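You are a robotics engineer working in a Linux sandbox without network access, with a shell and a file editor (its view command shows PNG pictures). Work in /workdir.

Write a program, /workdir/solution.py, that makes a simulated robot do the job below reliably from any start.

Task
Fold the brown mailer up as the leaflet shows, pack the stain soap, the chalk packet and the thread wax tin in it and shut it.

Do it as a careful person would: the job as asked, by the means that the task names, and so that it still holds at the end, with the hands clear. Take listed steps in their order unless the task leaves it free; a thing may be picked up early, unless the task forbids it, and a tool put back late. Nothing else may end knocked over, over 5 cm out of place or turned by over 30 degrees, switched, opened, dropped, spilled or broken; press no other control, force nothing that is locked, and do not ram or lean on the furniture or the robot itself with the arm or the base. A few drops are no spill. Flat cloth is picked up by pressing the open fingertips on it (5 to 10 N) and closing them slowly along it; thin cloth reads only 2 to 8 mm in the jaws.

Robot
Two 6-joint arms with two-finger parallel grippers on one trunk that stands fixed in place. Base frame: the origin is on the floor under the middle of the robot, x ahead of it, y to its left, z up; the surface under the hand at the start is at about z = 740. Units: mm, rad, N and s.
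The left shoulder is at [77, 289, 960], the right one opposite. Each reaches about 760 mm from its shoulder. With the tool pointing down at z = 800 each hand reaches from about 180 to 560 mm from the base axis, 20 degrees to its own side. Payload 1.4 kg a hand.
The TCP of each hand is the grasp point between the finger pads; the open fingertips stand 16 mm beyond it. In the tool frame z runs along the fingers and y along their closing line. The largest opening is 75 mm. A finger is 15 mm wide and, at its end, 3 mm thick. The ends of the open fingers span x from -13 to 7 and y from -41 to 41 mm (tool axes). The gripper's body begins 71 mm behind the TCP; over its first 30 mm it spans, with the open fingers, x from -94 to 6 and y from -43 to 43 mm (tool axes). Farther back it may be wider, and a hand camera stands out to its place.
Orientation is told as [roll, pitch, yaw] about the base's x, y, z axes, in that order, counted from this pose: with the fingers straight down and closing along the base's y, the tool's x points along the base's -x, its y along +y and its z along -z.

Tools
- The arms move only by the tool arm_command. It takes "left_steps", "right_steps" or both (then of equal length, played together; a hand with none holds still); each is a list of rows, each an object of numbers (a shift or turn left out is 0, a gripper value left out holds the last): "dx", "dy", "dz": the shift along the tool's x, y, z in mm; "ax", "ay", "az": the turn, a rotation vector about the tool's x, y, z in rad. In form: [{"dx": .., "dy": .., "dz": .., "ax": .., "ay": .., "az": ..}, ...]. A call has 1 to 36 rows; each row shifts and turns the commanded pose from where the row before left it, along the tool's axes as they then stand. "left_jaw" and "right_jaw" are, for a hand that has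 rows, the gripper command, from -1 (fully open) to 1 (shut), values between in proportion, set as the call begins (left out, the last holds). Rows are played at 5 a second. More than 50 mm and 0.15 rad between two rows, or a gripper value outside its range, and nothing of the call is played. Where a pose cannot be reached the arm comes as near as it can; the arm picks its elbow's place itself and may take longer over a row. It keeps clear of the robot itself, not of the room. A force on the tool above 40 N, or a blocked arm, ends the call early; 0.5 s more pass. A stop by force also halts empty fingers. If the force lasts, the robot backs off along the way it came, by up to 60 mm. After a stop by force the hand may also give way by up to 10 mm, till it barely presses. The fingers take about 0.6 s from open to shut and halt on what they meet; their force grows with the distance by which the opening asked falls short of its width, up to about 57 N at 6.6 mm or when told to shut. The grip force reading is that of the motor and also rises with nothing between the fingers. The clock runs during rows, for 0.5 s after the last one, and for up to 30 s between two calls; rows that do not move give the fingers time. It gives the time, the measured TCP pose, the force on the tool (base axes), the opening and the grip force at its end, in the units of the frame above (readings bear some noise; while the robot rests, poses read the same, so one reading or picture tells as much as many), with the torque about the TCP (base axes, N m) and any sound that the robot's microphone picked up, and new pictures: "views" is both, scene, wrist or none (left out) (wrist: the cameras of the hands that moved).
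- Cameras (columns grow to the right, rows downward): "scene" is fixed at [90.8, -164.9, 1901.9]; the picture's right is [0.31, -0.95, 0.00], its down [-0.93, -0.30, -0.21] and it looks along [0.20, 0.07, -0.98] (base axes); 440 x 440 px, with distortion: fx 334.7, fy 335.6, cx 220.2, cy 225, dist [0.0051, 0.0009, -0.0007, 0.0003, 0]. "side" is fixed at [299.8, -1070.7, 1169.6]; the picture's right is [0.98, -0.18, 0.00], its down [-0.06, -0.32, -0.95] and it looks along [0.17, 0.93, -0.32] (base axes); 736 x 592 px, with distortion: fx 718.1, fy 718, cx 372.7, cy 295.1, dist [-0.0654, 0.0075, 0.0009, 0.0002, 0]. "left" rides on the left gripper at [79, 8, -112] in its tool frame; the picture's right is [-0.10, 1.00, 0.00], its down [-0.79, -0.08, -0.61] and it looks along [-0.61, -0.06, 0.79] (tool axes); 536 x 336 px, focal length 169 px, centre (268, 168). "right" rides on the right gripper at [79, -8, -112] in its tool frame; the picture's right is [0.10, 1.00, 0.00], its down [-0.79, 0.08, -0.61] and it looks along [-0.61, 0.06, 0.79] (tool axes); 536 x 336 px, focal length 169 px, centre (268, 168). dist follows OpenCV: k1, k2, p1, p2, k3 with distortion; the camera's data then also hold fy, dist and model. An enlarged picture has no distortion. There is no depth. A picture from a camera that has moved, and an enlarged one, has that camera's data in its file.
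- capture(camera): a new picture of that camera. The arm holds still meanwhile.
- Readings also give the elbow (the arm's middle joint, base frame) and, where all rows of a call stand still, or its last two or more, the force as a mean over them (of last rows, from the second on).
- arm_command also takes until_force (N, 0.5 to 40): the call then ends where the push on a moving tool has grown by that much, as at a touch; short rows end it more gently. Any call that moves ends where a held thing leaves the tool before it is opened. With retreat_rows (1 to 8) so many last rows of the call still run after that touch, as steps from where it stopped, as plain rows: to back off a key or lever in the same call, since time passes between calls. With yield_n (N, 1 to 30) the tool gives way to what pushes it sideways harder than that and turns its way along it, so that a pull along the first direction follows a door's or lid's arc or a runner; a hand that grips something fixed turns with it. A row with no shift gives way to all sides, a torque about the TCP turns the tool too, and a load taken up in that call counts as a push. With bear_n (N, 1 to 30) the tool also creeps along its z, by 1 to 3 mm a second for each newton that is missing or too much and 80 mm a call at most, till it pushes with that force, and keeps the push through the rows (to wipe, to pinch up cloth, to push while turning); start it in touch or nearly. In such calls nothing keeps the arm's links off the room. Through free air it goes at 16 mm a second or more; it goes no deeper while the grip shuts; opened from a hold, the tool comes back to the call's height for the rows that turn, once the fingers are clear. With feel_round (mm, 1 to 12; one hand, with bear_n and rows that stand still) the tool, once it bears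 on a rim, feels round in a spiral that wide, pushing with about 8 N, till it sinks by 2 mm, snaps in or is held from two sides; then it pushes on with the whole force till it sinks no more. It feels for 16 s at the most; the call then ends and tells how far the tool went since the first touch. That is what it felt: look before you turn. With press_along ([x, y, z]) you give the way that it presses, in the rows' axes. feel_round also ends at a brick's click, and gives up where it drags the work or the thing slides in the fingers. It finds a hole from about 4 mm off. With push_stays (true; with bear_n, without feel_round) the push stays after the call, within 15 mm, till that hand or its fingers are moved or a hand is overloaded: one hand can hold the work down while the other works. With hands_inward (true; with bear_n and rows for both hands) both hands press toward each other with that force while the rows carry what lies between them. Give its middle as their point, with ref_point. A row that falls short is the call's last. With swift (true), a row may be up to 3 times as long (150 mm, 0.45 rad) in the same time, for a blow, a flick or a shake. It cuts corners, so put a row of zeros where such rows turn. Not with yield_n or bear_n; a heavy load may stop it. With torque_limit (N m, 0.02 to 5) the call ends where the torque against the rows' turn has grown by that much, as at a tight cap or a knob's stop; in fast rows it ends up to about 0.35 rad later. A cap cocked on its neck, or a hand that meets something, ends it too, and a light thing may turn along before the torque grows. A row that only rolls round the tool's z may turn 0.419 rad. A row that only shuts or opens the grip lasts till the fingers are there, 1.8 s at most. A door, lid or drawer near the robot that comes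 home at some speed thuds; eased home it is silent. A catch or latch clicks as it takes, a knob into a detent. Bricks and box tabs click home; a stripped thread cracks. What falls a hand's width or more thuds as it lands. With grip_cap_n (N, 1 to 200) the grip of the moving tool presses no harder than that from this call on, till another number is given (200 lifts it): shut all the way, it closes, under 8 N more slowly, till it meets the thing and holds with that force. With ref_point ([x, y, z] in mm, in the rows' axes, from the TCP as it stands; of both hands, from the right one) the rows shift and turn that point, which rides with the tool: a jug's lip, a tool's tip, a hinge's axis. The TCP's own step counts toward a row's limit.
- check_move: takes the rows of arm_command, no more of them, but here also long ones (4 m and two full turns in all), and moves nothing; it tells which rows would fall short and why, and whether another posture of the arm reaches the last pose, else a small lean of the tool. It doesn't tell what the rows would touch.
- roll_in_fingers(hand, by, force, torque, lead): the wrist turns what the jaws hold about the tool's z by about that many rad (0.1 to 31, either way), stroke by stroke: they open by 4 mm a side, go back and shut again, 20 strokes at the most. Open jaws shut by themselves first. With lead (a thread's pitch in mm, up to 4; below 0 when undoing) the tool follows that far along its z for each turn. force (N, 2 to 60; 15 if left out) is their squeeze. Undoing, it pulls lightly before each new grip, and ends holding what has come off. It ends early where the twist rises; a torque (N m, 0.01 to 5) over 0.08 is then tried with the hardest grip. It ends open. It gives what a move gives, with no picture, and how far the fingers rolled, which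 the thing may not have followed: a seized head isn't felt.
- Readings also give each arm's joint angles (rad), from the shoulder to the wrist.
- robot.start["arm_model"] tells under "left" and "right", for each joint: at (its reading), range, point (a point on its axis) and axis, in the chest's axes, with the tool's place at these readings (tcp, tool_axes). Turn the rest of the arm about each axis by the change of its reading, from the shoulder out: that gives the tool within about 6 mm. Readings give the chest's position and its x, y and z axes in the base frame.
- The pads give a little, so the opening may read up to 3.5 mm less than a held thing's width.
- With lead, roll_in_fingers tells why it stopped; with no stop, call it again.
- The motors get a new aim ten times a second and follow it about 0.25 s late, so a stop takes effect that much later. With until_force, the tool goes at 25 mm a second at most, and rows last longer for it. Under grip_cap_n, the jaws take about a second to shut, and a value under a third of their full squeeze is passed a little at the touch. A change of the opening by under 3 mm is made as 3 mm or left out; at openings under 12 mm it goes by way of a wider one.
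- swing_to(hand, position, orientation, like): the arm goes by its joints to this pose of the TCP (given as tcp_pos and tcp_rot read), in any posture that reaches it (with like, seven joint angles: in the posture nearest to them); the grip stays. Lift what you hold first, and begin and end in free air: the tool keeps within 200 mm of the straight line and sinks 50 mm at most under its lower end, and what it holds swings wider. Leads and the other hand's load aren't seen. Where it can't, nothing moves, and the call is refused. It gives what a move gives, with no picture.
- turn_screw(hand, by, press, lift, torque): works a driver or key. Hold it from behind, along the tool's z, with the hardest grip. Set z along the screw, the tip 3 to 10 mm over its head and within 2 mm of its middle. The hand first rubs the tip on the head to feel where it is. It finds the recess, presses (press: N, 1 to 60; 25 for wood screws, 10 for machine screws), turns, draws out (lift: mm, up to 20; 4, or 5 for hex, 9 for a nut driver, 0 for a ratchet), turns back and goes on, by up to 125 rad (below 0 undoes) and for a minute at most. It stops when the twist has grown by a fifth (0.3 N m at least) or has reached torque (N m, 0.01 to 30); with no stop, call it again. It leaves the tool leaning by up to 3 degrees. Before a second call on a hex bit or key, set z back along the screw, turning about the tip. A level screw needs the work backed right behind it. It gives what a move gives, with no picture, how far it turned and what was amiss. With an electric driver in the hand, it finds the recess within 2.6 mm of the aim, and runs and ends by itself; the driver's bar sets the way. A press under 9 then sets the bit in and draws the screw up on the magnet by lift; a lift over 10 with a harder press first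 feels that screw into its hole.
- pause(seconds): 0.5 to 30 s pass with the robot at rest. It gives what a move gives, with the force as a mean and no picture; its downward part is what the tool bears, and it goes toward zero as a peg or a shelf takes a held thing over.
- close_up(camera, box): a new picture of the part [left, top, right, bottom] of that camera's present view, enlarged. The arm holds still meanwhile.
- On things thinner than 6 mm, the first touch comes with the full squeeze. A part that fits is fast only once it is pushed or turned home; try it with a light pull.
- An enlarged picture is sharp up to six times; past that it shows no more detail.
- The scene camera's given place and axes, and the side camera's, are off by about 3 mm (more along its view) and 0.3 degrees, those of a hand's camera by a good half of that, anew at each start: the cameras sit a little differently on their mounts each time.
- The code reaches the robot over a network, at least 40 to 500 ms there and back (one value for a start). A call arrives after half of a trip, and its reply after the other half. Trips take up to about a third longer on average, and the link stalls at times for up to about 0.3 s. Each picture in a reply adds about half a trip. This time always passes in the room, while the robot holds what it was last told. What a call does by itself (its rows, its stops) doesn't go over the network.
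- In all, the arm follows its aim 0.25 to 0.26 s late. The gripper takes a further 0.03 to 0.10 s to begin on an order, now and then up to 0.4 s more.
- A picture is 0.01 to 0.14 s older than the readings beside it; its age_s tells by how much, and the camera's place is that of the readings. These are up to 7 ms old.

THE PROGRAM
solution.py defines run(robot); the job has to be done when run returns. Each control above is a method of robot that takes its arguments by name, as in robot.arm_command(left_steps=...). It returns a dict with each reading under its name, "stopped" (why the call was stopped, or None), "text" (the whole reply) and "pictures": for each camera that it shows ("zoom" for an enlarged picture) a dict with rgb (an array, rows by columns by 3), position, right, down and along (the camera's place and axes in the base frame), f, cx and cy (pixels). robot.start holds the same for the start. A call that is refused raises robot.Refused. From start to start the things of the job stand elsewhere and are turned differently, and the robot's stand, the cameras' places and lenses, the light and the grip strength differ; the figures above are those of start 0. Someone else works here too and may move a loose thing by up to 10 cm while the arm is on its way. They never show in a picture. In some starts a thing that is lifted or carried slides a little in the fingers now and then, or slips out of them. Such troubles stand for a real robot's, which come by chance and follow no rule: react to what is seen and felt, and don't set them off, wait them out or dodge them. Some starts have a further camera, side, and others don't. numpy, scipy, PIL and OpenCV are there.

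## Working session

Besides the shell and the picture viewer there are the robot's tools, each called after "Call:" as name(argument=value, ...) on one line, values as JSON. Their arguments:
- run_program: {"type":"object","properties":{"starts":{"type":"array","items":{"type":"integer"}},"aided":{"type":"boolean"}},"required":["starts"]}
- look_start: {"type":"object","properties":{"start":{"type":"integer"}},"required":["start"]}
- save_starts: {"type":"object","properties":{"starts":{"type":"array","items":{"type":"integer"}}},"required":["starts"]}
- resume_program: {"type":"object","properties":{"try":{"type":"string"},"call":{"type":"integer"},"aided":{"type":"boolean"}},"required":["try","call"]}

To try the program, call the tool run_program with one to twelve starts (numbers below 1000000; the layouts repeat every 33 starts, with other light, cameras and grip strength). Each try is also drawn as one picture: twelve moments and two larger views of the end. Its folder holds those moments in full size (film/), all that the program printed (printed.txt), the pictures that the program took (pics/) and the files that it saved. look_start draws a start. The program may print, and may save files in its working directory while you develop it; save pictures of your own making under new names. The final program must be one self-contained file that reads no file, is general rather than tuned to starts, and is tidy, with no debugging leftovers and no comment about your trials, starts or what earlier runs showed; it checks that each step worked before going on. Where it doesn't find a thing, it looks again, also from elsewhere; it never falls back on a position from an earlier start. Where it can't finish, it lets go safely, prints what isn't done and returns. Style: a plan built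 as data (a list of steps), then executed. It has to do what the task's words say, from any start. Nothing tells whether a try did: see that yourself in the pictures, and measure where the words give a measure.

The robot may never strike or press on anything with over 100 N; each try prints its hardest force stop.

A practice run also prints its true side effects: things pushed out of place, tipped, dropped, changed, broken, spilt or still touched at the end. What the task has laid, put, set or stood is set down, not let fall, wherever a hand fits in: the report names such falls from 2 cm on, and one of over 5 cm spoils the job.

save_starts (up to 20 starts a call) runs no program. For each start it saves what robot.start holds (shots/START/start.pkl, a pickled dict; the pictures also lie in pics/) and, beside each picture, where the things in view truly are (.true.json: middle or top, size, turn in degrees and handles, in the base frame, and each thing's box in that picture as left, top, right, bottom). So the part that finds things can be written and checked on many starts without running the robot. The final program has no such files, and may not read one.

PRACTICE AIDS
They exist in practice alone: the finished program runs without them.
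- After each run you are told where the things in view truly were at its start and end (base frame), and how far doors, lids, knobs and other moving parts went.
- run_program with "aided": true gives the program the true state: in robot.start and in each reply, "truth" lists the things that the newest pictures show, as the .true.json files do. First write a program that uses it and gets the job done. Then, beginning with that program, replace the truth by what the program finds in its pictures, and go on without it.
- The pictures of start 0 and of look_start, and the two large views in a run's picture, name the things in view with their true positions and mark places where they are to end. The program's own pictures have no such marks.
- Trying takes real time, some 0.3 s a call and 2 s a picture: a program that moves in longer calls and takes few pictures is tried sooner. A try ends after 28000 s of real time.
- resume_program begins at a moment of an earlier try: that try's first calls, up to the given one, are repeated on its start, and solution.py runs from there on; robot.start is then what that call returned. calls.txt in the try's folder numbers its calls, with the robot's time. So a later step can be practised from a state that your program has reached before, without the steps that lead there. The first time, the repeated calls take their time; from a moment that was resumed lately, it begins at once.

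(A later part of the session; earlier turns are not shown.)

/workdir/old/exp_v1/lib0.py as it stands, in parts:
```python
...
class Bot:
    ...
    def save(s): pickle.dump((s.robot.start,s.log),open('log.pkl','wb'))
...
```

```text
truly, at the end (base frame, mm): brown mailer middle [372.0, -13.0, 741.0], turned -90.0 degrees; stain soap middle [375.0, 48.0, 752.0], turned 177.0 degrees; brown mailer inside top [376.0, -13.0, 743.0], turned -90.0 degrees; chalk packet middle [357.0, -12.0, 751.0], turned -90.0 degrees; thread wax tin middle [399.0, -67.0, 751.0], turned -2.0 degrees; brown mailer right wall top middle [372.0, -113.0, 811.0], turned to 88.5 degrees (shut 90.0, open 0.0); brown mailer left wall top middle [373.0, 87.0, 811.0], turned to 90.1 degrees (shut 90.0, open 0.0); brown mailer right front ear middle [338.0, -113.0, 775.0], turned to 89.5 degrees (shut 90.0, open 0.0); brown mailer left front ear middle [338.0, 87.0, 775.0], turned to 89.7 degrees (shut 90.0, open 0.0); brown mailer right outer wall middle [372.0, -116.0, 776.0], turned to 89.6 degrees (shut 90.0, open 0.0); brown mailer right lid wing middle [373.0, -105.0, 782.0], turned to 90.2 degrees (shut 90.0, open 0.0); brown mailer left outer wall middle [373.0, 91.0, 776.0], turned to 89.6 degrees (shut 90.0, open 0.0); brown mailer right inner wall middle [372.0, -109.0, 777.0], turned to 90.9 degrees (shut 90.0, open 0.0); brown mailer left lid wing middle [374.0, 78.0, 782.0], turned to 91.7 degrees (shut 90.0, open 0.0); brown mailer left inner wall middle [373.0, 84.0, 777.0], turned to 89.3 degrees (shut 90.0, open 0.0); brown mailer right back ear middle [406.0, -113.0, 774.0], turned to 89.6 degrees (shut 90.0, open 0.0)
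truly, parts that move: brown mailer lid turns from 90 (shut) to 0 (open) degrees: -0 at the start, -10.9 to 91.3 on the way, 91.3 at the end; brown mailer back wall turns from 90 (shut) to 0 (open) degrees: -0 at the start, -0 to 147 on the way, 90.9 at the end; brown mailer left lid wing turns from 90 (shut) to 0 (open) degrees: 0 at the start, 0 to 169.1 on the way, 91.7 at the end; brown mailer left back ear turns from 90 (shut) to 0 (open) degrees: 0 at the start, -26 to 156.6 on the way, 89.7 at the end; brown mailer tuck flap turns from 90 (shut) to 0 (open) degrees: -0 at the start, -0 to 123.7 on the way, 88.3 at the end; brown mailer right lid wing turns from 90 (shut) to 0 (open) degrees: 0 at the start, 0 to 168.3 on the way, 90.2 at the end; brown mailer right front ear turns from 90 (shut) to 0 (open) degrees: -0 at the start, -13.6 to 158.5 on the way, 89.5 at the end; brown mailer right back ear turns from 90 (shut) to 0 (open) degrees: 0 at the start, -26 to 163.9 on the way, 89.6 at the end
Trouble at 'fold the right ears in': the right front ear stands at 74 degrees.
The mailer is folded, packed and shut.

start 93: the program ran to its end; ended at 1273 s after 721 calls; force stops 0; side effects: none; picture: runs/149_start93/film.png
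truly, at the start (base frame, mm): brown mailer middle [364.0, -108.0, 741.0], turned -75.0 degrees; stain soap middle [440.0, 239.0, 749.0], turned -112.0 degrees; brown mailer inside top [368.0, -107.0, 743.0], turned -75.0 degrees; chalk packet middle [312.0, 200.0, 748.0], turned 11.0 degrees; thread wax tin middle [222.0, -368.0, 748.0], turned -176.0 degrees; brown mailer right front ear middle [306.0, -256.0, 741.0], turned to -0.0 degrees (shut 90.0, open 0.0); brown mailer left inner wall middle [307.0, 98.0, 741.0], turned to 0.0 degrees (shut 90.0, open 0.0); brown mailer right outer wall middle [400.0, -241.0, 741.0], turned to 0.0 degrees (shut 90.0, open 0.0); brown mailer left wall top middle [317.0, 62.0, 741.0], turned to 0.0 degrees (shut 90.0, open 0.0); brown mailer front wall middle [271.0, -133.0, 741.0], turned to 0.0 degrees (shut 90.0, open 0.0); brown mailer left outer wall middle [327.0, 25.0, 741.0], turned to 0.0 degrees (shut 90.0, open 0.0); brown mailer right wall top middle [410.0, -277.0, 741.0], turned to 0.0 degrees (shut 90.0, open 0.0); brown mailer left front ear middle [239.0, -10.0, 741.0], turned to -0.0 degrees (shut 90.0, open 0.0); brown mailer right inner wall middle [420.0, -313.0, 741.0], turned to 0.0 degrees (shut 90.0, open 0.0); brown mailer right back ear middle [489.0, -206.0, 741.0], turned to 0.0 degrees (shut 90.0, open 0.0); brown mailer left back ear middle [421.0, 40.0, 741.0], turned to 0.0 degrees (shut 90.0, open 0.0)
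truly, at the end (base frame, mm): brown mailer middle [352.0, 3.0, 741.0], turned -88.0 degrees; stain soap middle [357.0, 60.0, 752.0], turned 180.0 degrees; brown mailer inside top [356.0, 3.0, 743.0], turned -88.0 degrees; chalk packet middle [330.0, 3.0, 751.0], turned -3.0 degrees; thread wax tin middle [386.0, -50.0, 751.0], turned -151.0 degrees; brown mailer left wall top middle [350.0, 103.0, 811.0], turned to 88.0 degrees (shut 90.0, open 0.0); brown mailer right wall top middle [355.0, -97.0, 811.0], turned to 90.0 degrees (shut 90.0, open 0.0); brown mailer left front ear middle [316.0, 102.0, 775.0], turned to 89.5 degrees (shut 90.0, open 0.0); brown mailer left outer wall middle [350.0, 107.0, 776.0], turned to 89.6 degrees (shut 90.0, open 0.0); brown mailer left lid wing middle [351.0, 95.0, 782.0], turned to 90.3 degrees (shut 90.0, open 0.0); brown mailer right front ear middle [321.0, -98.0, 775.0], turned to 89.5 degrees (shut 90.0, open 0.0); brown mailer left inner wall middle [350.0, 100.0, 777.0], turned to 91.4 degrees (shut 90.0, open 0.0); brown mailer right outer wall middle [355.0, -100.0, 776.0], turned to 89.6 degrees (shut 90.0, open 0.0); brown mailer right lid wing middle [356.0, -89.0, 782.0], turned to 89.9 degrees (shut 90.0, open 0.0); brown mailer right inner wall middle [355.0, -93.0, 777.0], turned to 89.5 degrees (shut 90.0, open 0.0); brown mailer left back ear middle [383.0, 104.0, 774.0], turned to 89.6 degrees (shut 90.0, open 0.0)
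truly, parts that move: brown mailer right front ear turns from 90 (shut) to 0 (open) degrees: -0 at the start, -12.1 to 149.7 on the way, 89.5 at the end; brown mailer left inner wall turns from 90 (shut) to 0 (open) degrees: 0 at the start, -0.2 to 110.4 on the way, 91.4 at the end; brown mailer right outer wall turns from 90 (shut) to 0 (open) degrees: 0 at the start, -0.1 to 90.6 on the way, 89.6 at the end; brown mailer left wall top turns from 90 (shut) to 0 (open) degrees: 0 at the start, 0 to 98.7 on the way, 88 at the end; brown mailer front wall turns from 90 (shut) to 0 (open) degrees: 0 at the start, -1.9 to 140.8 on the way, 89.4 at the end; brown mailer left outer wall turns from 90 (shut) to 0 (open) degrees: 0 at the start, -0.1 to 90.4 on the way, 89.6 at the end; brown mailer right wall top turns from 90 (shut) to 0 (open) degrees: 0 at the start, -0.4 to 97.3 on the way, 90 at the end; brown mailer left front ear turns from 90 (shut) to 0 (open) degrees: -0 at the start, -12.1 to 154.7 on the way, 89.5 at the end
Trouble at 'fold the left ears in': the left front ear stands at 74 degrees.
Trouble at 'roll the left side wall in': the left hand has come to the end of its reach.
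The mailer is folded, packed and shut.
```

```bash
cd /workdir && cp solution.py old/final_149.py && cp -r src old/src_149 && ls runs/149_start347/film | head -30 && ls start0/pics
```

```text
00_0s.png
01_44s.png
02_91s.png
03_142s.png
04_221s.png
05_354s.png
06_582s.png
07_776s.png
08_964s.png
09_1130s.png
10_1390s.png
11_1635s.png
000_left.json
000_left.png
000_right.json
000_right.png
000_scene.json
000_scene.png
000_side.json
000_side.png
```

View /workdir/runs/149_start347/film.png

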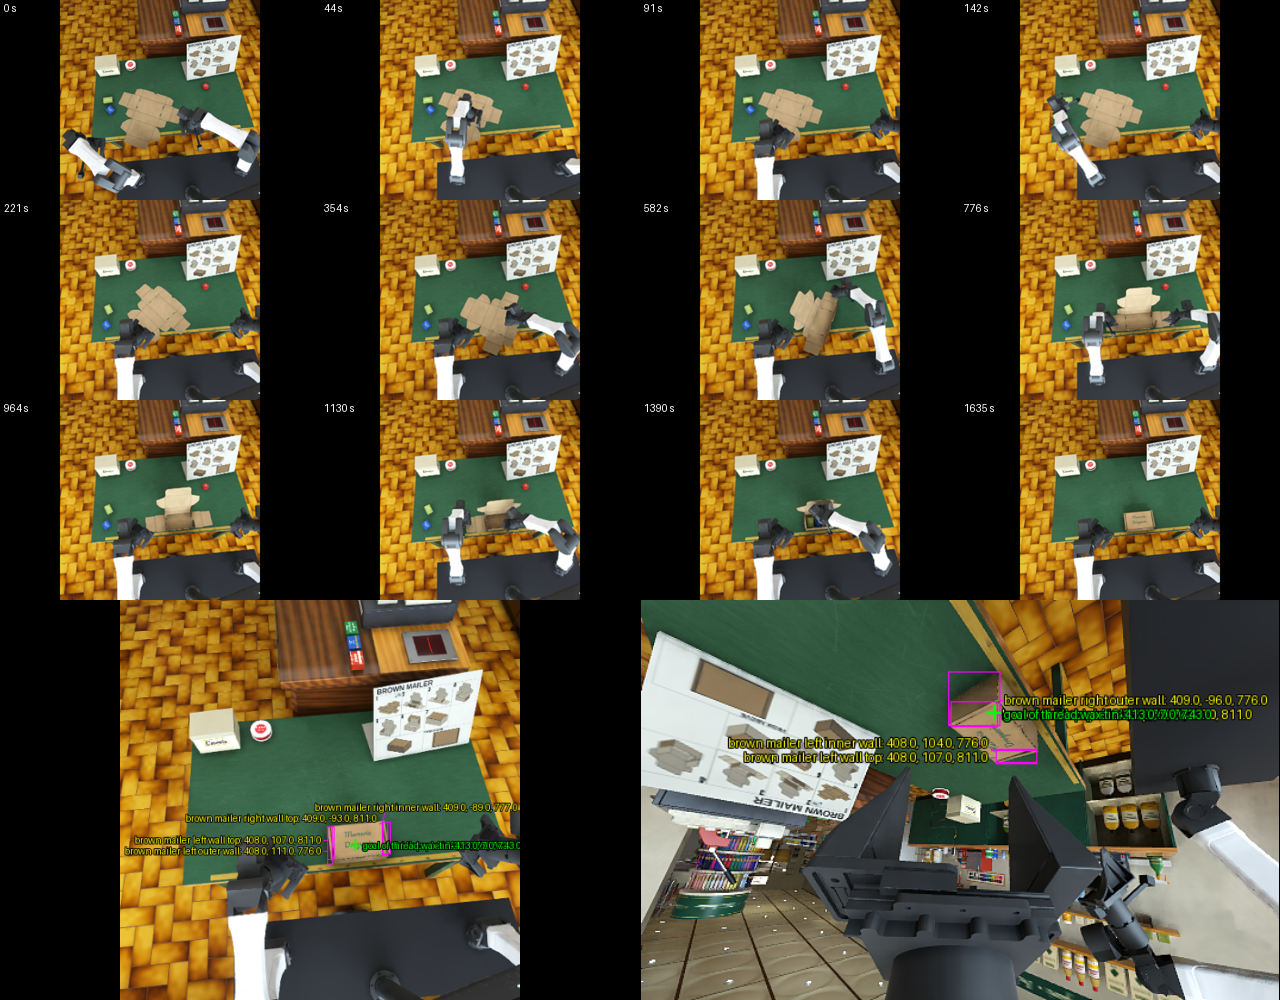

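```bash
cd /workdir && python3 - <<'E'
import glob
from PIL import Image
fs=[sorted(glob.glob(d+'/film/11_*.png'))[0] for d in sorted(glob.glob('runs/149_start*'))]
ims=[Image.open(f) for f in fs]
print([ (f,i.size) for f,i in zip(fs,ims)][:3])
W=400
out=Image.new('RGB',(W*4,W*3))
for k,i in enumerate(ims):
    out.paste(i.convert('RGB').resize((W,W)),((k%4)*W,(k//4)*W))
out.save('v/a.png')
print([f.split('/')[1] for f in fs])
E
grep -h -i -E "fall|fell|drop|thud" runs/149_start*/printed.txt | head
```

```text
[('runs/149_start125/film/11_1405s.png', (640, 400)), ('runs/149_start347/film/11_1635s.png', (640, 400)), ('runs/149_start380/film/11_1403s.png', (640, 400))]
['149_start125', '149_start347', '149_start380', '149_start65', '149_start86', '149_start87', '149_start88', '149_start89', '149_start90', '149_start91', '149_start92', '149_start93']
```

View /workdir/v/a.png

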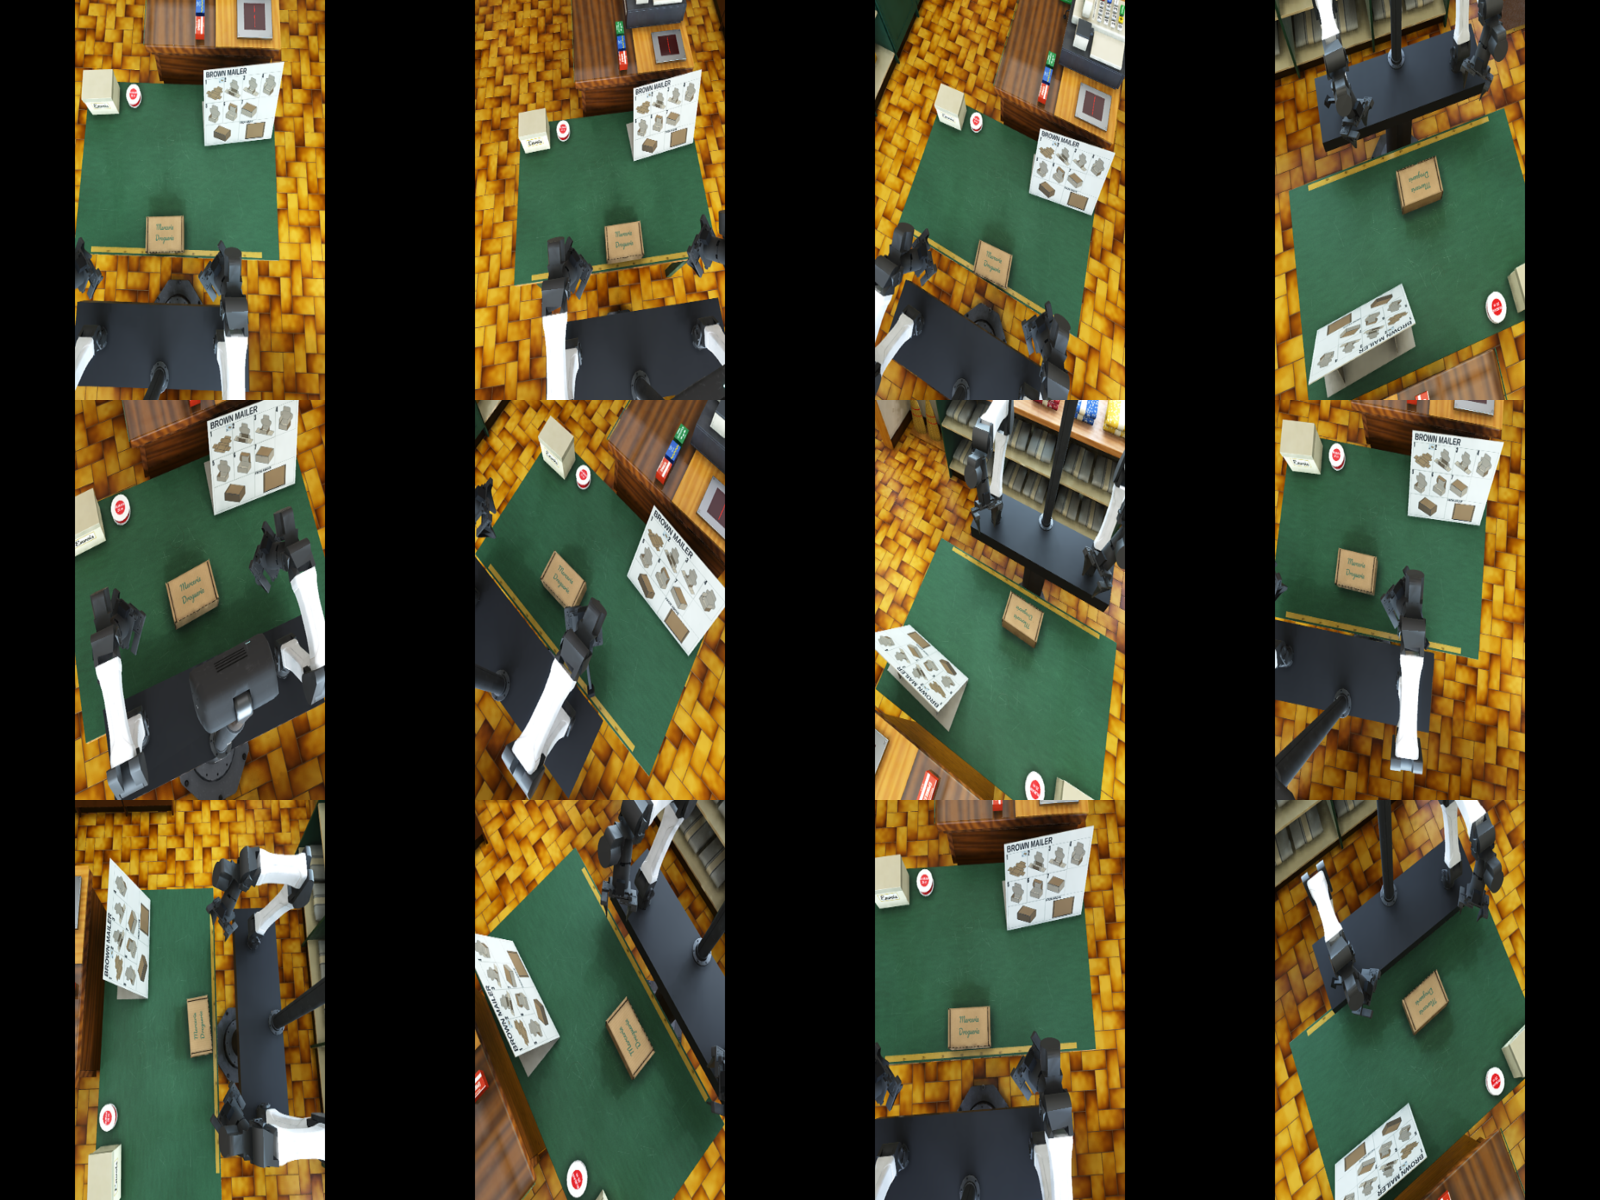

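```bash
cd /workdir && sed -n 1,560p solution.py
```

```text
"""Folds a roll-end mailer from its flat blank, packs three things in it and shuts it.

Units are mm, N and degrees; joint angles and rotation vectors are in rad.
"""
import re
from collections import namedtuple
from itertools import product

import cv2
import numpy as np
from scipy.optimize import least_squares

TABLE = 740.0
HANDS = ("left", "right")
CAMERAS = ("scene", *HANDS)
X, Y, Z = np.eye(3)


class Failed(Exception):
    """A step could not be done."""


# ---------------------------------------------------------------- geometry

def vec(*v):
    return np.array(v, float)


def unit(v):
    return np.asarray(v, float) / np.linalg.norm(v)


def rot(v):
    """Rotation matrix of a rotation vector."""
    return cv2.Rodrigues(np.asarray(v, float))[0]


def rotvec(m):
    v = vec(m[2, 1] - m[1, 2], m[0, 2] - m[2, 0], m[1, 0] - m[0, 1]) / 2
    s, c = np.linalg.norm(v), (np.trace(m) - 1) / 2
    if c < -0.99:
        return cv2.Rodrigues(m)[0].ravel()
    return v if s < 1e-9 else v / s * np.arctan2(s, c)


def turn(axis, degrees):
    return rot(np.asarray(axis, float) * np.radians(degrees))


def roll_pitch_yaw(m):
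    return [np.arctan2(m[2, 1], m[2, 2]), -np.arcsin(m[2, 0]), np.arctan2(m[1, 0], m[0, 0])]


def wrap(degrees):
    return (degrees + 180) % 360 - 180


class Pose:
    """A rigid placement: position p and rotation r."""

    def __init__(self, p=(0, 0, 0), r=np.eye(3)):
        self.p, self.r = np.array(p, float), np.array(r, float)

    def __mul__(self, other):
        return Pose(self.p + self.r @ other.p, self.r @ other.r)

    def __call__(self, points):
        return np.asarray(points, float) @ self.r.T + self.p

    def inverse(self):
        return Pose(-self.r.T @ self.p, self.r.T)

    def shifted(self, by):
        return Pose(self.p + by, self.r)

    def nudged(self, twist):
        return Pose(self.p + twist[:3], rot(twist[3:]) @ self.r)

    def twist_to(self, other):
        return np.r_[other.p - self.p, rotvec(other.r @ self.r.T)]

    @property
    def yaw(self):
        return azimuth(self.r[:, 0])


def hinge(point, axis, degrees):
    r = turn(axis, degrees)
    return Pose(point - r @ point, r)


def on_table(x, y, yaw):
    return Pose((x, y, TABLE), turn(Z, yaw))


def close_to(a, b, distance, degrees):
    return np.linalg.norm(a.p - b.p) < distance and abs(wrap(a.yaw - b.yaw)) < degrees


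def azimuth(v):
    return np.degrees(np.arctan2(v[1], v[0]))


def spaced(first, last, step):
    """Evenly spaced values from first to last, at most a step apart."""
    return np.linspace(first, last, max(1, int(np.ceil(abs(last - first) / step))) + 1)


def cuboid(low, high):
    return np.array(list(product(*zip(low, high))), float)


# ---------------------------------------------------------------- the mailer
# Its frame lies on the table under the middle of the floor panel: x runs to
# the right side wall, y to the back wall. Outlines are those of the flat blank.

CARD = 3.0


def _mirrored(outline):
    return [(-x, y) for x, y in outline[::-1]]


def _panels():
    """name -> (parent, point on the crease, axis of folding up, outline)"""
    front = [(0, -119.6), (5.5, -121), (9.7, -125.3), (11, -130.5), (100.2, -130.5), (100.2, -61.5)]
    tuck = [(87.4, 250), (87.4, 291.5), (85.8, 299.6), (80.6, 307), (73.8, 311.4), (65.7, 313)]
    ear = [(100.2, 64.9), (153.5, 64.9), (157.4, 68.7), (157.4, 112.7), (132, 126.5), (100.2, 128.3)]
    panels = {
        "floor": (None, (0, 61.5), -X, [(103.3, -61.5), (103.3, 61.5), (-103.3, 61.5), (-103.3, -61.5)]),
        "front": ("floor", (0, -61.5), -X, front + _mirrored(front[1:])),
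        "back": ("floor", (0, 61.5), X, [(100.2, 61.5), (100.2, 130.6), (-100.2, 130.6), (-100.2, 61.5)]),
        "lid": ("back", (0, 130.6), X, [(92.6, 130.6), (92.6, 250), (-92.6, 250), (-92.6, 130.6)]),
        "tuck": ("lid", (0, 250), X, tuck + _mirrored(tuck)),
    }
    sided = {
        "front ear": ("front", 100, [(x, -y) for x, y in ear[::-1]]),
        "back ear": ("back", 100, ear),
        "wing": ("lid", 92.3, [(92.6, 133.7), (101, 134.8), (111, 138.3), (121, 145), (133, 157),
                               (143, 169.4), (151.9, 183.8), (151.9, 222.4), (92.6, 243.8)]),
        "outer": ("floor", 103.3, [(103.3, -62.8), (172.4, -62.8), (172.4, 62.8), (103.3, 62.8)]),
        "top": ("{} outer", 172.4, [(172.4, -59), (179.2, -58.8), (179.2, 58.8), (172.4, 59)]),
        "inner": ("{} top", 179.2, [(179.2, -58.8), (246, -55.7), (246, -44.3), (249, -42), (249, -22.5),
                                    (246, -20.2), (246, 20.2), (249, 22.5), (249, 42), (246, 44.3),
                                    (246, 55.7), (179.2, 58.8)]),
    }
    for side, sign in (("left", -1), ("right", 1)):
        for name, (parent, x, outline) in sided.items():
            panels[f"{side} {name}"] = (parent.format(side), (sign * x, 0), -sign * Y,
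                                        outline if sign > 0 else _mirrored(outline))
    return panels


PANELS = _panels()


def panel_poses(base, angles):
    """Where each panel's part of the flat blank lies with the creases at these angles. The floor's angle tips it up."""
    poses = {}
    for name, (parent, point, axis, _) in PANELS.items():
        poses[name] = poses.get(parent, base) * hinge(vec(*point, CARD / 2), axis, angles.get(name, 0))
    return poses


def rim_samples(outline, spacing):
    """Points along a counter-clockwise outline, with their outward normals."""
    points, normals = [], []
    for a, b in zip(outline, outline[1:] + outline[:1]):
        a, b = vec(*a, 0), vec(*b, 0)
        length = np.linalg.norm(b - a)
        if length > 6:
            n = max(1, int(length / spacing))
            along = (b - a) / length
            points += [a + along * (1.5 + (length - 3) * (i + 0.5) / n) for i in range(n)]
            normals += [np.cross(along, Z)] * n
    return np.array(points).reshape(-1, 3), np.array(normals).reshape(-1, 3)


def _blank_rim():
    polygons = [np.array(p[3], np.float32) for p in PANELS.values()]
    samples = [rim_samples(p[3], 4) for p in PANELS.values()]
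    points, normals = (np.concatenate(s) for s in zip(*samples))
    free = [all(cv2.pointPolygonTest(g, tuple(p[:2]), False) < 0 for g in polygons)
            for p in points + 5 * normals]
    return points[free] + CARD * Z, normals[free]


BLANK_RIM = _blank_rim()


def apart(a, b):
    """How far the blank's rim shifts at most between two poses."""
    return np.abs(a(BLANK_RIM[0]) - b(BLANK_RIM[0])).max()


# ---------------------------------------------------------------- the things to pack
# A thing's frame lies under its middle with x along its length. Colours are ranges of the log ratios of red and
# of blue to green. It is set down at `spot` in the mailer's frame, by a hand that leans and rolls clear of the walls.

Item = namedtuple("Item", "name length width height red blue spot lean roll")

SOAP = Item("stain soap", 72, 46, 18, (-0.34, 0.0), (-1.0, -0.33), (-55, 4), 30, 18)
CHALK = Item("chalk packet", 56, 50, 17, (-1.5, -0.2), (0.22, 1.5), (3, -12), 21, 0)
TIN = Item("thread wax tin", 52, 52, 17, (0.55, 2.5), (-0.5, 0.3), (57, 24), 38, -20)
ITEMS = (SOAP, CHALK, TIN)


def gap_to(item, pose, points):
    """How far points lie outside a thing's footprint."""
    d = np.abs(pose.inverse()(points)[..., :2])
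    if item.length == item.width:
        return np.linalg.norm(d, axis=-1) - item.width / 2
    d = d - vec(item.length, item.width) / 2
    return np.linalg.norm(np.maximum(d, 0), axis=-1) + np.minimum(d.max(-1), 0)


# ---------------------------------------------------------------- pictures

class View:
    """A picture with its camera."""

    def __init__(self, picture, pose=None):
        self.rgb = picture["rgb"]
        self.focal = vec(picture["f"], picture.get("fy", picture["f"]))
        self.centre = vec(picture["cx"], picture["cy"]) - 0.5
        self.dist = picture.get("dist")
        u, _, v = np.linalg.svd(np.array([picture[k] for k in ("right", "down", "along")], float).T)
        self.pose = pose or Pose(picture["position"], u @ v)
        self.smooth = cv2.GaussianBlur(self.rgb.astype(np.float32), (0, 0), 0.7)

    def project(self, points, pose=None):
        d = (pose or self.pose).inverse()(points)
        xy = d[..., :2] / np.maximum(d[..., 2:], 1)
        if self.dist is not None:
            k1, k2, p1, p2, k3 = self.dist
            x, y = xy[..., 0], xy[..., 1]
            r2 = np.minimum(x * x + y * y, 2)
            k = 1 + k1 * r2 + k2 * r2 ** 2 + k3 * r2 ** 3
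            xy = np.stack([x * k + 2 * p1 * x * y + p2 * (r2 + 2 * x * x),
                           y * k + p1 * (r2 + 2 * y * y) + 2 * p2 * x * y], -1)
        return xy * self.focal + self.centre

    def inside(self, uv, margin=4):
        h, w = self.rgb.shape[:2]
        return ((uv > margin) & (uv < vec(w, h) - 1 - margin)).all(-1)

    def sample(self, uv, image=None):
        uv = uv.astype(np.float32)
        return cv2.remap(self.smooth if image is None else image, uv[..., 0], uv[..., 1], cv2.INTER_LINEAR)


def chroma(rgb):
    """Log ratios of red and of blue to green."""
    logs = np.log(rgb + 4.0)
    return logs[..., 0] - logs[..., 1], logs[..., 2] - logs[..., 1]


def is_card(rgb):
    red, blue = chroma(rgb)
    glare = np.clip((rgb[..., 1] - 200) / 400, 0, 0.11)
    return (red > -0.03) & (red < 0.36) & (blue < glare - 0.12) & (blue > -0.6) & (rgb[..., 1] > 28)


def is_cloth(rgb):
    red, blue = chroma(rgb)
    return (red < -0.25) & (blue < -0.1) & (red < blue)


def is_tape(rgb):
    """The yellow measuring tape along the table's front edge."""
    red, blue = chroma(rgb)
    return (red > 0) & (red < 0.3) & (blue < -0.6) & (blue > -1.05)


class TableMap:
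    """A picture laid out on a level plane; rows run along x and columns along y."""

    def __init__(self, view, height, cell, low=(60, -760), high=(1000, 760)):
        self.cell, self.low = cell, vec(*low)
        xs, ys = np.meshgrid(*(np.arange(a, b, cell) for a, b in zip(low, high)), indexing="ij")
        self.points = np.stack([xs, ys, np.full_like(xs, height)], -1).astype(float)
        uv = view.project(self.points)
        self.rgb, self.seen = view.sample(uv), view.inside(uv, 1)

    def cells(self, points):
        """(column, row) of points."""
        return ((np.asarray(points)[..., :2] - self.low) / self.cell)[..., ::-1]


def corners(name, pose, height):
    return pose([(x, y, height) for x, y in PANELS[name][3]])


def search_mailer(view, near, angles, turning, reach):
    """The mailer's rough pose, within so many degrees and mm of another, and by what share card outweighs cloth there."""
    plan, eye = TableMap(view, TABLE + CARD, 5.0, near.p[:2] - 375 - reach, near.p[:2] + 376 + reach), view.pose.p
    evidence = (plan.seen * (is_card(plan.rgb) - 1.0 * is_cloth(plan.rgb))).astype(np.float32)
    best = (-np.inf, None, 0)
    for yaw in near.yaw + np.arange(-turning, turning + 1, 4):
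        shape = np.zeros((151, 151), np.uint8)
        for name, pose in panel_poses(on_table(*near.p[:2], yaw), angles).items():
            rays = corners(name, pose, CARD) - eye
            shadow = eye + rays * (TABLE + CARD - eye[2]) / rays[:, 2:]
            cv2.fillPoly(shape, [np.round((plan.cells(shadow) - reach / plan.cell) * 16).astype(np.int32)], 1, shift=4)
        template = 2.0 * shape - cv2.dilate(shape, np.ones((9, 9), np.uint8))
        _, score, _, (col, row) = cv2.minMaxLoc(cv2.matchTemplate(evidence, template.astype(np.float32), cv2.TM_CCORR))
        if score > best[0]:
            share = evidence[row:row + 151, col:col + 151][shape > 0].mean()
            best = (score, on_table(*plan.points[row + 75, col + 75, :2], yaw), share)
    return best[1:]


def image_normals(view, points, normals, tangents):
    uv = view.project(points)
    t = view.project(points + tangents) - uv
    n = np.stack([-t[:, 1], t[:, 0]], 1) / (np.linalg.norm(t, axis=1)[:, None] + 1e-9)
    return uv, n * np.sign(((view.project(points + normals) - uv) * n).sum(1))[:, None]


def peak_offsets(strength, steps):
    """Place and height of each row's peak."""
    i = np.clip(strength.argmax(1), 1, strength.shape[1] - 2)
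    a, b, c = (strength[np.arange(len(i)), i + k] for k in (-1, 0, 1))
    return steps[i] + (steps[1] - steps[0]) * np.clip(0.5 * (a - c) / np.minimum(a - 2 * b + c, -1e-3), -1, 1), b


def fit_to_blank(view, blank, reach, spread=(15, 0.1)):
    """Move the view's camera till the flat blank's rim lies on its picture.

    Returns the number of rim points that agree and the information matrix of the camera's pose.
    """
    points, normals = blank(BLANK_RIM[0]), BLANK_RIM[1] @ blank.r.T
    start, scale = view.pose, np.repeat(spread, 3)
    for span in [r for r in (25, 18, 12, 8, 5, 3, 2, 2) if r <= reach]:
        uv, n = image_normals(view, points, normals, np.cross(normals, Z))
        steps = np.arange(-span - 3, span + 3.01, 0.5)
        profile = view.sample(uv[:, None] + steps[None, :, None] * n[:, None])
        border = is_card(profile[:, :-12]) & is_cloth(profile[:, 12:])
        offset, height = peak_offsets((profile[:, 5:-7, 0] - profile[:, 7:-5, 0]) * border, steps[6:-6])
        ok = (height > 5) & view.inside(uv) & (view.pose.inverse()(points)[:, 2] > 20)
        found = (uv + offset[:, None] * n)[ok]

        def misses(twist):
            pose = view.pose.nudged(twist)
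            return np.r_[((view.project(points[ok], pose) - found) * n[ok]).sum(1), start.twist_to(pose) / scale]

        fit = least_squares(misses, np.zeros(6), loss="cauchy", f_scale=max(0.4, span / 5),
                            x_scale=np.repeat((300, 1), 3))
        view.pose = view.pose.nudged(fit.x)
    return int((np.abs(fit.fun[:-6]) < 0.6).sum()), fit.jac.T @ fit.jac


RIMS = {name: rim_samples(panel[3], 5) for name, panel in PANELS.items()}


def silhouette(view, poses):
    mask = np.zeros(view.rgb.shape[:2], np.uint8)
    for name, pose in poses.items():
        for height in (0, CARD / 2, CARD):
            uv = np.clip(view.project(corners(name, pose, height)), -4000, 4000)
            cv2.fillPoly(mask, [np.round(uv * 16).astype(np.int32)], 1, shift=4)
    return mask


def outline_points(view, poses):
    """The points of the panels' rims that bound the mailer's picture: panel -> (points, picture normals)."""
    mask, found = silhouette(view, poses), {}
    for name, (points, normals) in RIMS.items():
        pose = poses[name]
        uv, n = image_normals(view, pose(points), normals @ pose.r.T, np.cross(normals, Z) @ pose.r.T)
        upper = view.project(pose(points + CARD * Z))
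        top = ((upper - uv) * n).sum(1) > 0
        uv = np.where(top[:, None], upper, uv)
        free = view.inside(uv) & ~view.sample(uv[:, None] + vec(2.5, 5)[:, None] * n[:, None], mask).any(1)
        if free.any():
            found[name] = ((points + top[:, None] * CARD * Z)[free], n[free])
    return found


def border_offsets(view, uv, n, span):
    """How far along the normals card meets cloth or tape, and where it does so at all.

    The tape's outer edge looks much like such a border, but has only a narrow strip of cloth beyond it.
    """
    steps = np.arange(-span, span + 0.01, 0.5)

    def at(pixels):
        return view.sample(uv[:, None] + (steps + pixels)[None, :, None] * n[:, None])

    sure = np.where(is_cloth(at(11)), 1, 0.4 * (chroma(at(-3))[1] > -0.35))
    to_cloth = (at(-0.5) - at(0.5))[..., 0] * is_cloth(at(3)) * sure
    to_tape = 100 * (chroma(at(-0.5))[1] - chroma(at(0.5))[1]) * is_tape(at(2)) * is_tape(at(3.5))
    offset, height = peak_offsets((to_cloth + to_tape) * is_card(at(-3)), steps)
    return offset, (height > 5) & view.inside(uv)


def fit_mailer(view, box, angles, loose):
    """The pose near the given one at which the mailer's outline lies on the picture, its loose creases giving way."""
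    def state(x):
        return on_table(*x[:3]), {**angles, **dict(zip(loose, x[3:]))}

    x = first = np.r_[box.p[:2], box.yaw, [angles.get(name, 0) for name in loose]]
    for span in (18, 12, 8, 5, 3, 2):
        rim = outline_points(view, panel_poses(*state(x)))
        n = np.concatenate([normals for _, normals in rim.values()])

        def places(x):
            poses = panel_poses(*state(x))
            return view.project(np.concatenate([poses[name](points) for name, (points, _) in rim.items()]))

        uv = places(x)
        offset, ok = border_offsets(view, uv, n, span)
        found = uv + offset[:, None] * n
        fit = least_squares(lambda x: np.r_[((places(x) - found) * n).sum(1)[ok], (x - first) / 20], x,
                            loss="cauchy", f_scale=max(0.5, span / 5), max_nfev=8)
        x = fit.x
    return state(x)[0]


class Witness:
    """Judges how well a shape of the mailer explains one picture: by card and cloth, and by the panels' edges.

    The edges of a panel that is seen edge-on fall on one line, so they count for less.
    """

    FLAT = np.zeros((500, 520), np.int8) - 1
    for number, panel in enumerate(PANELS.values()):
        cv2.fillPoly(FLAT, [np.round(np.array(panel[3]) + (260, 160)).astype(np.int32)], number)
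    OWNER = np.concatenate([np.full(len(points[::2]), i) for i, (points, _) in enumerate(RIMS.values())])
    POINTS, NORMALS = (np.concatenate([rim[k][::2] for rim in RIMS.values()]) for k in (0, 1))

    def __init__(self, view, box, slack=3):
        self.view = view
        pixel = view.pose.inverse()(box.p + 50 * Z)[2] / view.focal[0]
        cloth = is_cloth(view.smooth)
        table = cv2.morphologyEx(cloth.astype(np.uint8), cv2.MORPH_OPEN, np.ones((int(13 / pixel),) * 2))
        if table.any():
            cv2.fillConvexPoly(table, cv2.convexHull(cv2.findNonZero(table)), 1)
        self.region = (table * is_card(view.smooth) - 1.0 * cloth).astype(np.float32) * pixel ** 2
        light = np.log(cv2.GaussianBlur(view.smooth[..., 0], (0, 0), 0.5 / pixel) + 30)
        dx, dy = (cv2.Sobel(light, cv2.CV_32F, *order, scale=1 / 8 / pixel) for order in ((1, 0), (0, 1)))
        self.edges = []
        for angle in np.arange(12) * np.pi / 12:
            across, lengthwise = (np.abs(dx * np.cos(a) + dy * np.sin(a)) for a in (angle, angle + np.pi / 2))
            strength = np.clip((across - 0.5 * lengthwise) / 0.06, 0, 1).astype(np.float32)
            wide = cv2.dilate(strength, np.ones((int(slack / pixel) // 2 * 2 + 1,) * 2))
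            self.edges.append(cv2.GaussianBlur(wide, (0, 0), slack / pixel / 2))
        self.edges = np.array(self.edges)

    def score(self, poses):
        view = self.view
        p, r = np.array([pose.p for pose in poses.values()]), np.array([pose.r for pose in poses.values()])
        points = np.einsum("nij,nj->ni", r[self.OWNER], self.POINTS + CARD / 2 * Z) + p[self.OWNER]
        tangents = np.einsum("nij,nj->ni", r[self.OWNER], np.cross(self.NORMALS, Z))
        eye = (view.pose.p - p)[:, None] @ r
        rays = (points - view.pose.p) @ r
        t = (CARD / 2 - eye[..., 2]) / (rays[..., 2] + 1e-9)
        cells = np.clip(eye[..., :2] + t[..., None] * rays[..., :2] + (260, 160), 0, (519, 499)).astype(int)
        hidden = ((self.FLAT[cells[..., 1], cells[..., 0]] == np.arange(len(p))[:, None]) & (t > 0) & (t < 0.994)).any(0)
        uv = view.project(points)
        seen = view.inside(uv) & ~hidden
        du, dv = (view.project(points + tangents) - uv)[seen].T
        across = np.round(np.arctan2(du, -dv) * 12 / np.pi).astype(int) % 12
        edges = self.edges[across, *np.round(uv[seen]).astype(int).T[::-1]]
        own = rays[self.OWNER, np.arange(len(points))][seen]
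        weights = np.minimum(1, 0.25 + 4 * np.abs(own[:, 2]) / np.linalg.norm(own, axis=1))
        return (edges - 0.45) @ weights + self.region[silhouette(view, poses) > 0].sum() / 150


def merit(witnesses, box, angles, expected):
    """How well a pose and a shape explain the pictures; of equally good shapes, the one nearest to the expected wins."""
    poses = panel_poses(box, angles)
    return sum(w.score(poses) for w in witnesses) - sum(min(abs(angles[n] - expected[n]), 40) for n in PANELS) / 12


def possible(angles, name):
    """Whether a crease can stand at its angle: only what is lifted off the table can bend backwards."""
    parent = PANELS[name][0]
    lifted = name in ("lid", "tuck") or "ear" in name and angles[parent] > 45
    return (-36 if lifted else -3) <= angles[name] <= 120 and angles["floor"] <= max(angles["back"], 0) + 3


def fit_creases(witnesses, box, angles, expected, loose):
    """The angles of the loose creases that best explain the pictures."""
    turns = [{"floor": 1, "back": 1}] * ("floor" in loose) + [{name: 1} for name in loose]
    turns += [{PANELS[name][0]: 1, name: -1} for name in loose if PANELS[name][0] in loose]
    for steps in (np.arange(-120, 121, 5), np.arange(-15, 16, 2.5), np.arange(-3, 4)):
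        for turning in turns:
            trials = [{**angles, **{n: angles[n] + step * sign for n, sign in turning.items()}} for step in steps]
            angles = max((t for t in trials if all(possible(t, n) for n in turning)),
                         key=lambda t: merit(witnesses, box, t, expected), default=angles)
    return angles


def fit_shape(views, boxes, expected, loose):
    """The mailer's pose and shape, from the best of several first guesses at its pose. The overhead view comes first."""
    witnesses, fits = [Witness(view, boxes[0]) for view in views], []
    for box in boxes:
        angles = expected
        for _ in range(3):
            angles, before = fit_creases(witnesses, box, angles, expected, loose), box
            box = fit_mailer(views[0], before, angles, loose)
            if apart(box, before) < 2:
                break
        fits.append((box, angles))
    return max(fits, key=lambda fit: merit(witnesses, *fit, expected))


def item_from_outline(item, hull, eye):
    """The pose of a thing whose picture, laid on the plane of its top, has this outline; and the error in size."""
    yaw = cv2.minAreaRect(hull.astype(np.float32))[2]
    spread = (eye[2] - TABLE) / (eye[2] - TABLE - item.height)
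    fits = []
    for yaw in (yaw, yaw + 90):
        middle, error = np.zeros(2), 0
        for axis, size in zip(turn(Z, yaw)[:2, :2].T, (item.length, item.width)):
            low, high, foot = (hull @ axis).min(), (hull @ axis).max(), eye[:2] @ axis
            if foot < low:
                place, low = high - size / 2, foot + (low - foot) * spread
            elif foot > high:
                place, high = low + size / 2, foot + (high - foot) * spread
            else:
                place = (low + high) / 2
            middle, error = middle + place * axis, error + (high - low - size) ** 2
        fits.append((on_table(*middle, yaw), np.sqrt(error)))
    return min(fits, key=lambda fit: fit[1])


def find_item(view, item, low, high, tolerance=16):
    """The pose of a thing that lies flat between two corners, or None."""
    plan = TableMap(view, TABLE + item.height, 1.0, low, high)
    red, blue = chroma(plan.rgb)
    mask = (red > item.red[0]) & (red < item.red[1]) & (blue > item.blue[0]) & (blue < item.blue[1]) & plan.seen
    mask = cv2.morphologyEx(mask.astype(np.uint8), cv2.MORPH_OPEN, np.ones((5, 5), np.uint8))
    mask = cv2.morphologyEx(mask, cv2.MORPH_CLOSE, np.ones((11, 11), np.uint8))
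    white = (np.abs(red) < 0.1) & (np.abs(blue) < 0.12) & (plan.rgb[..., 1] > 140)
    found = [(None, tolerance)]
    for contour in cv2.findContours(mask, cv2.RETR_EXTERNAL, cv2.CHAIN_APPROX_SIMPLE)[0]:
        hull = cv2.convexHull(contour)
        ring = np.zeros_like(mask)
        if cv2.contourArea(hull) > 900 and white[cv2.polylines(ring, [hull], True, 1, 14) > mask].mean() < 0.35:
            found.append(item_from_outline(item, hull[:, 0, ::-1] + plan.low, view.pose.p))
    return min(found, key=lambda fit: fit[1])[0]


class Table:
    """The cloth's extent as far as it is seen, and each place's distance from the robot's column and the things at the back."""

    SIZE = (705, 1200)

    def __init__(self, view, blank):
        self.plan = plan = TableMap(view, TABLE, 5.0, (-100, -800), (1100, 800))
        cloth = is_cloth(plan.rgb) & plan.seen
        xs, ys = plan.points[cloth.sum(1) > 25, 0, 0], plan.points[0, cloth.sum(0) > 25, 1]
        if not (len(xs) and len(ys)):
            raise Failed("the table is not in the picture")
        self.low, self.high = vec(xs[0], ys[0]), vec(xs[-1], ys[-1])
        card = cv2.dilate(view.sample(view.project(plan.points), silhouette(view, panel_poses(blank, {}))), np.ones((7, 7))) > 0
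        behind = (plan.points[..., 0] > self.low[0] + 330) & (self.inset(plan.points) > 10)
        taken = cv2.morphologyEx((plan.seen & behind & ~cloth & ~card).astype(np.uint8), cv2.MORPH_OPEN, np.ones((4, 4)))
```

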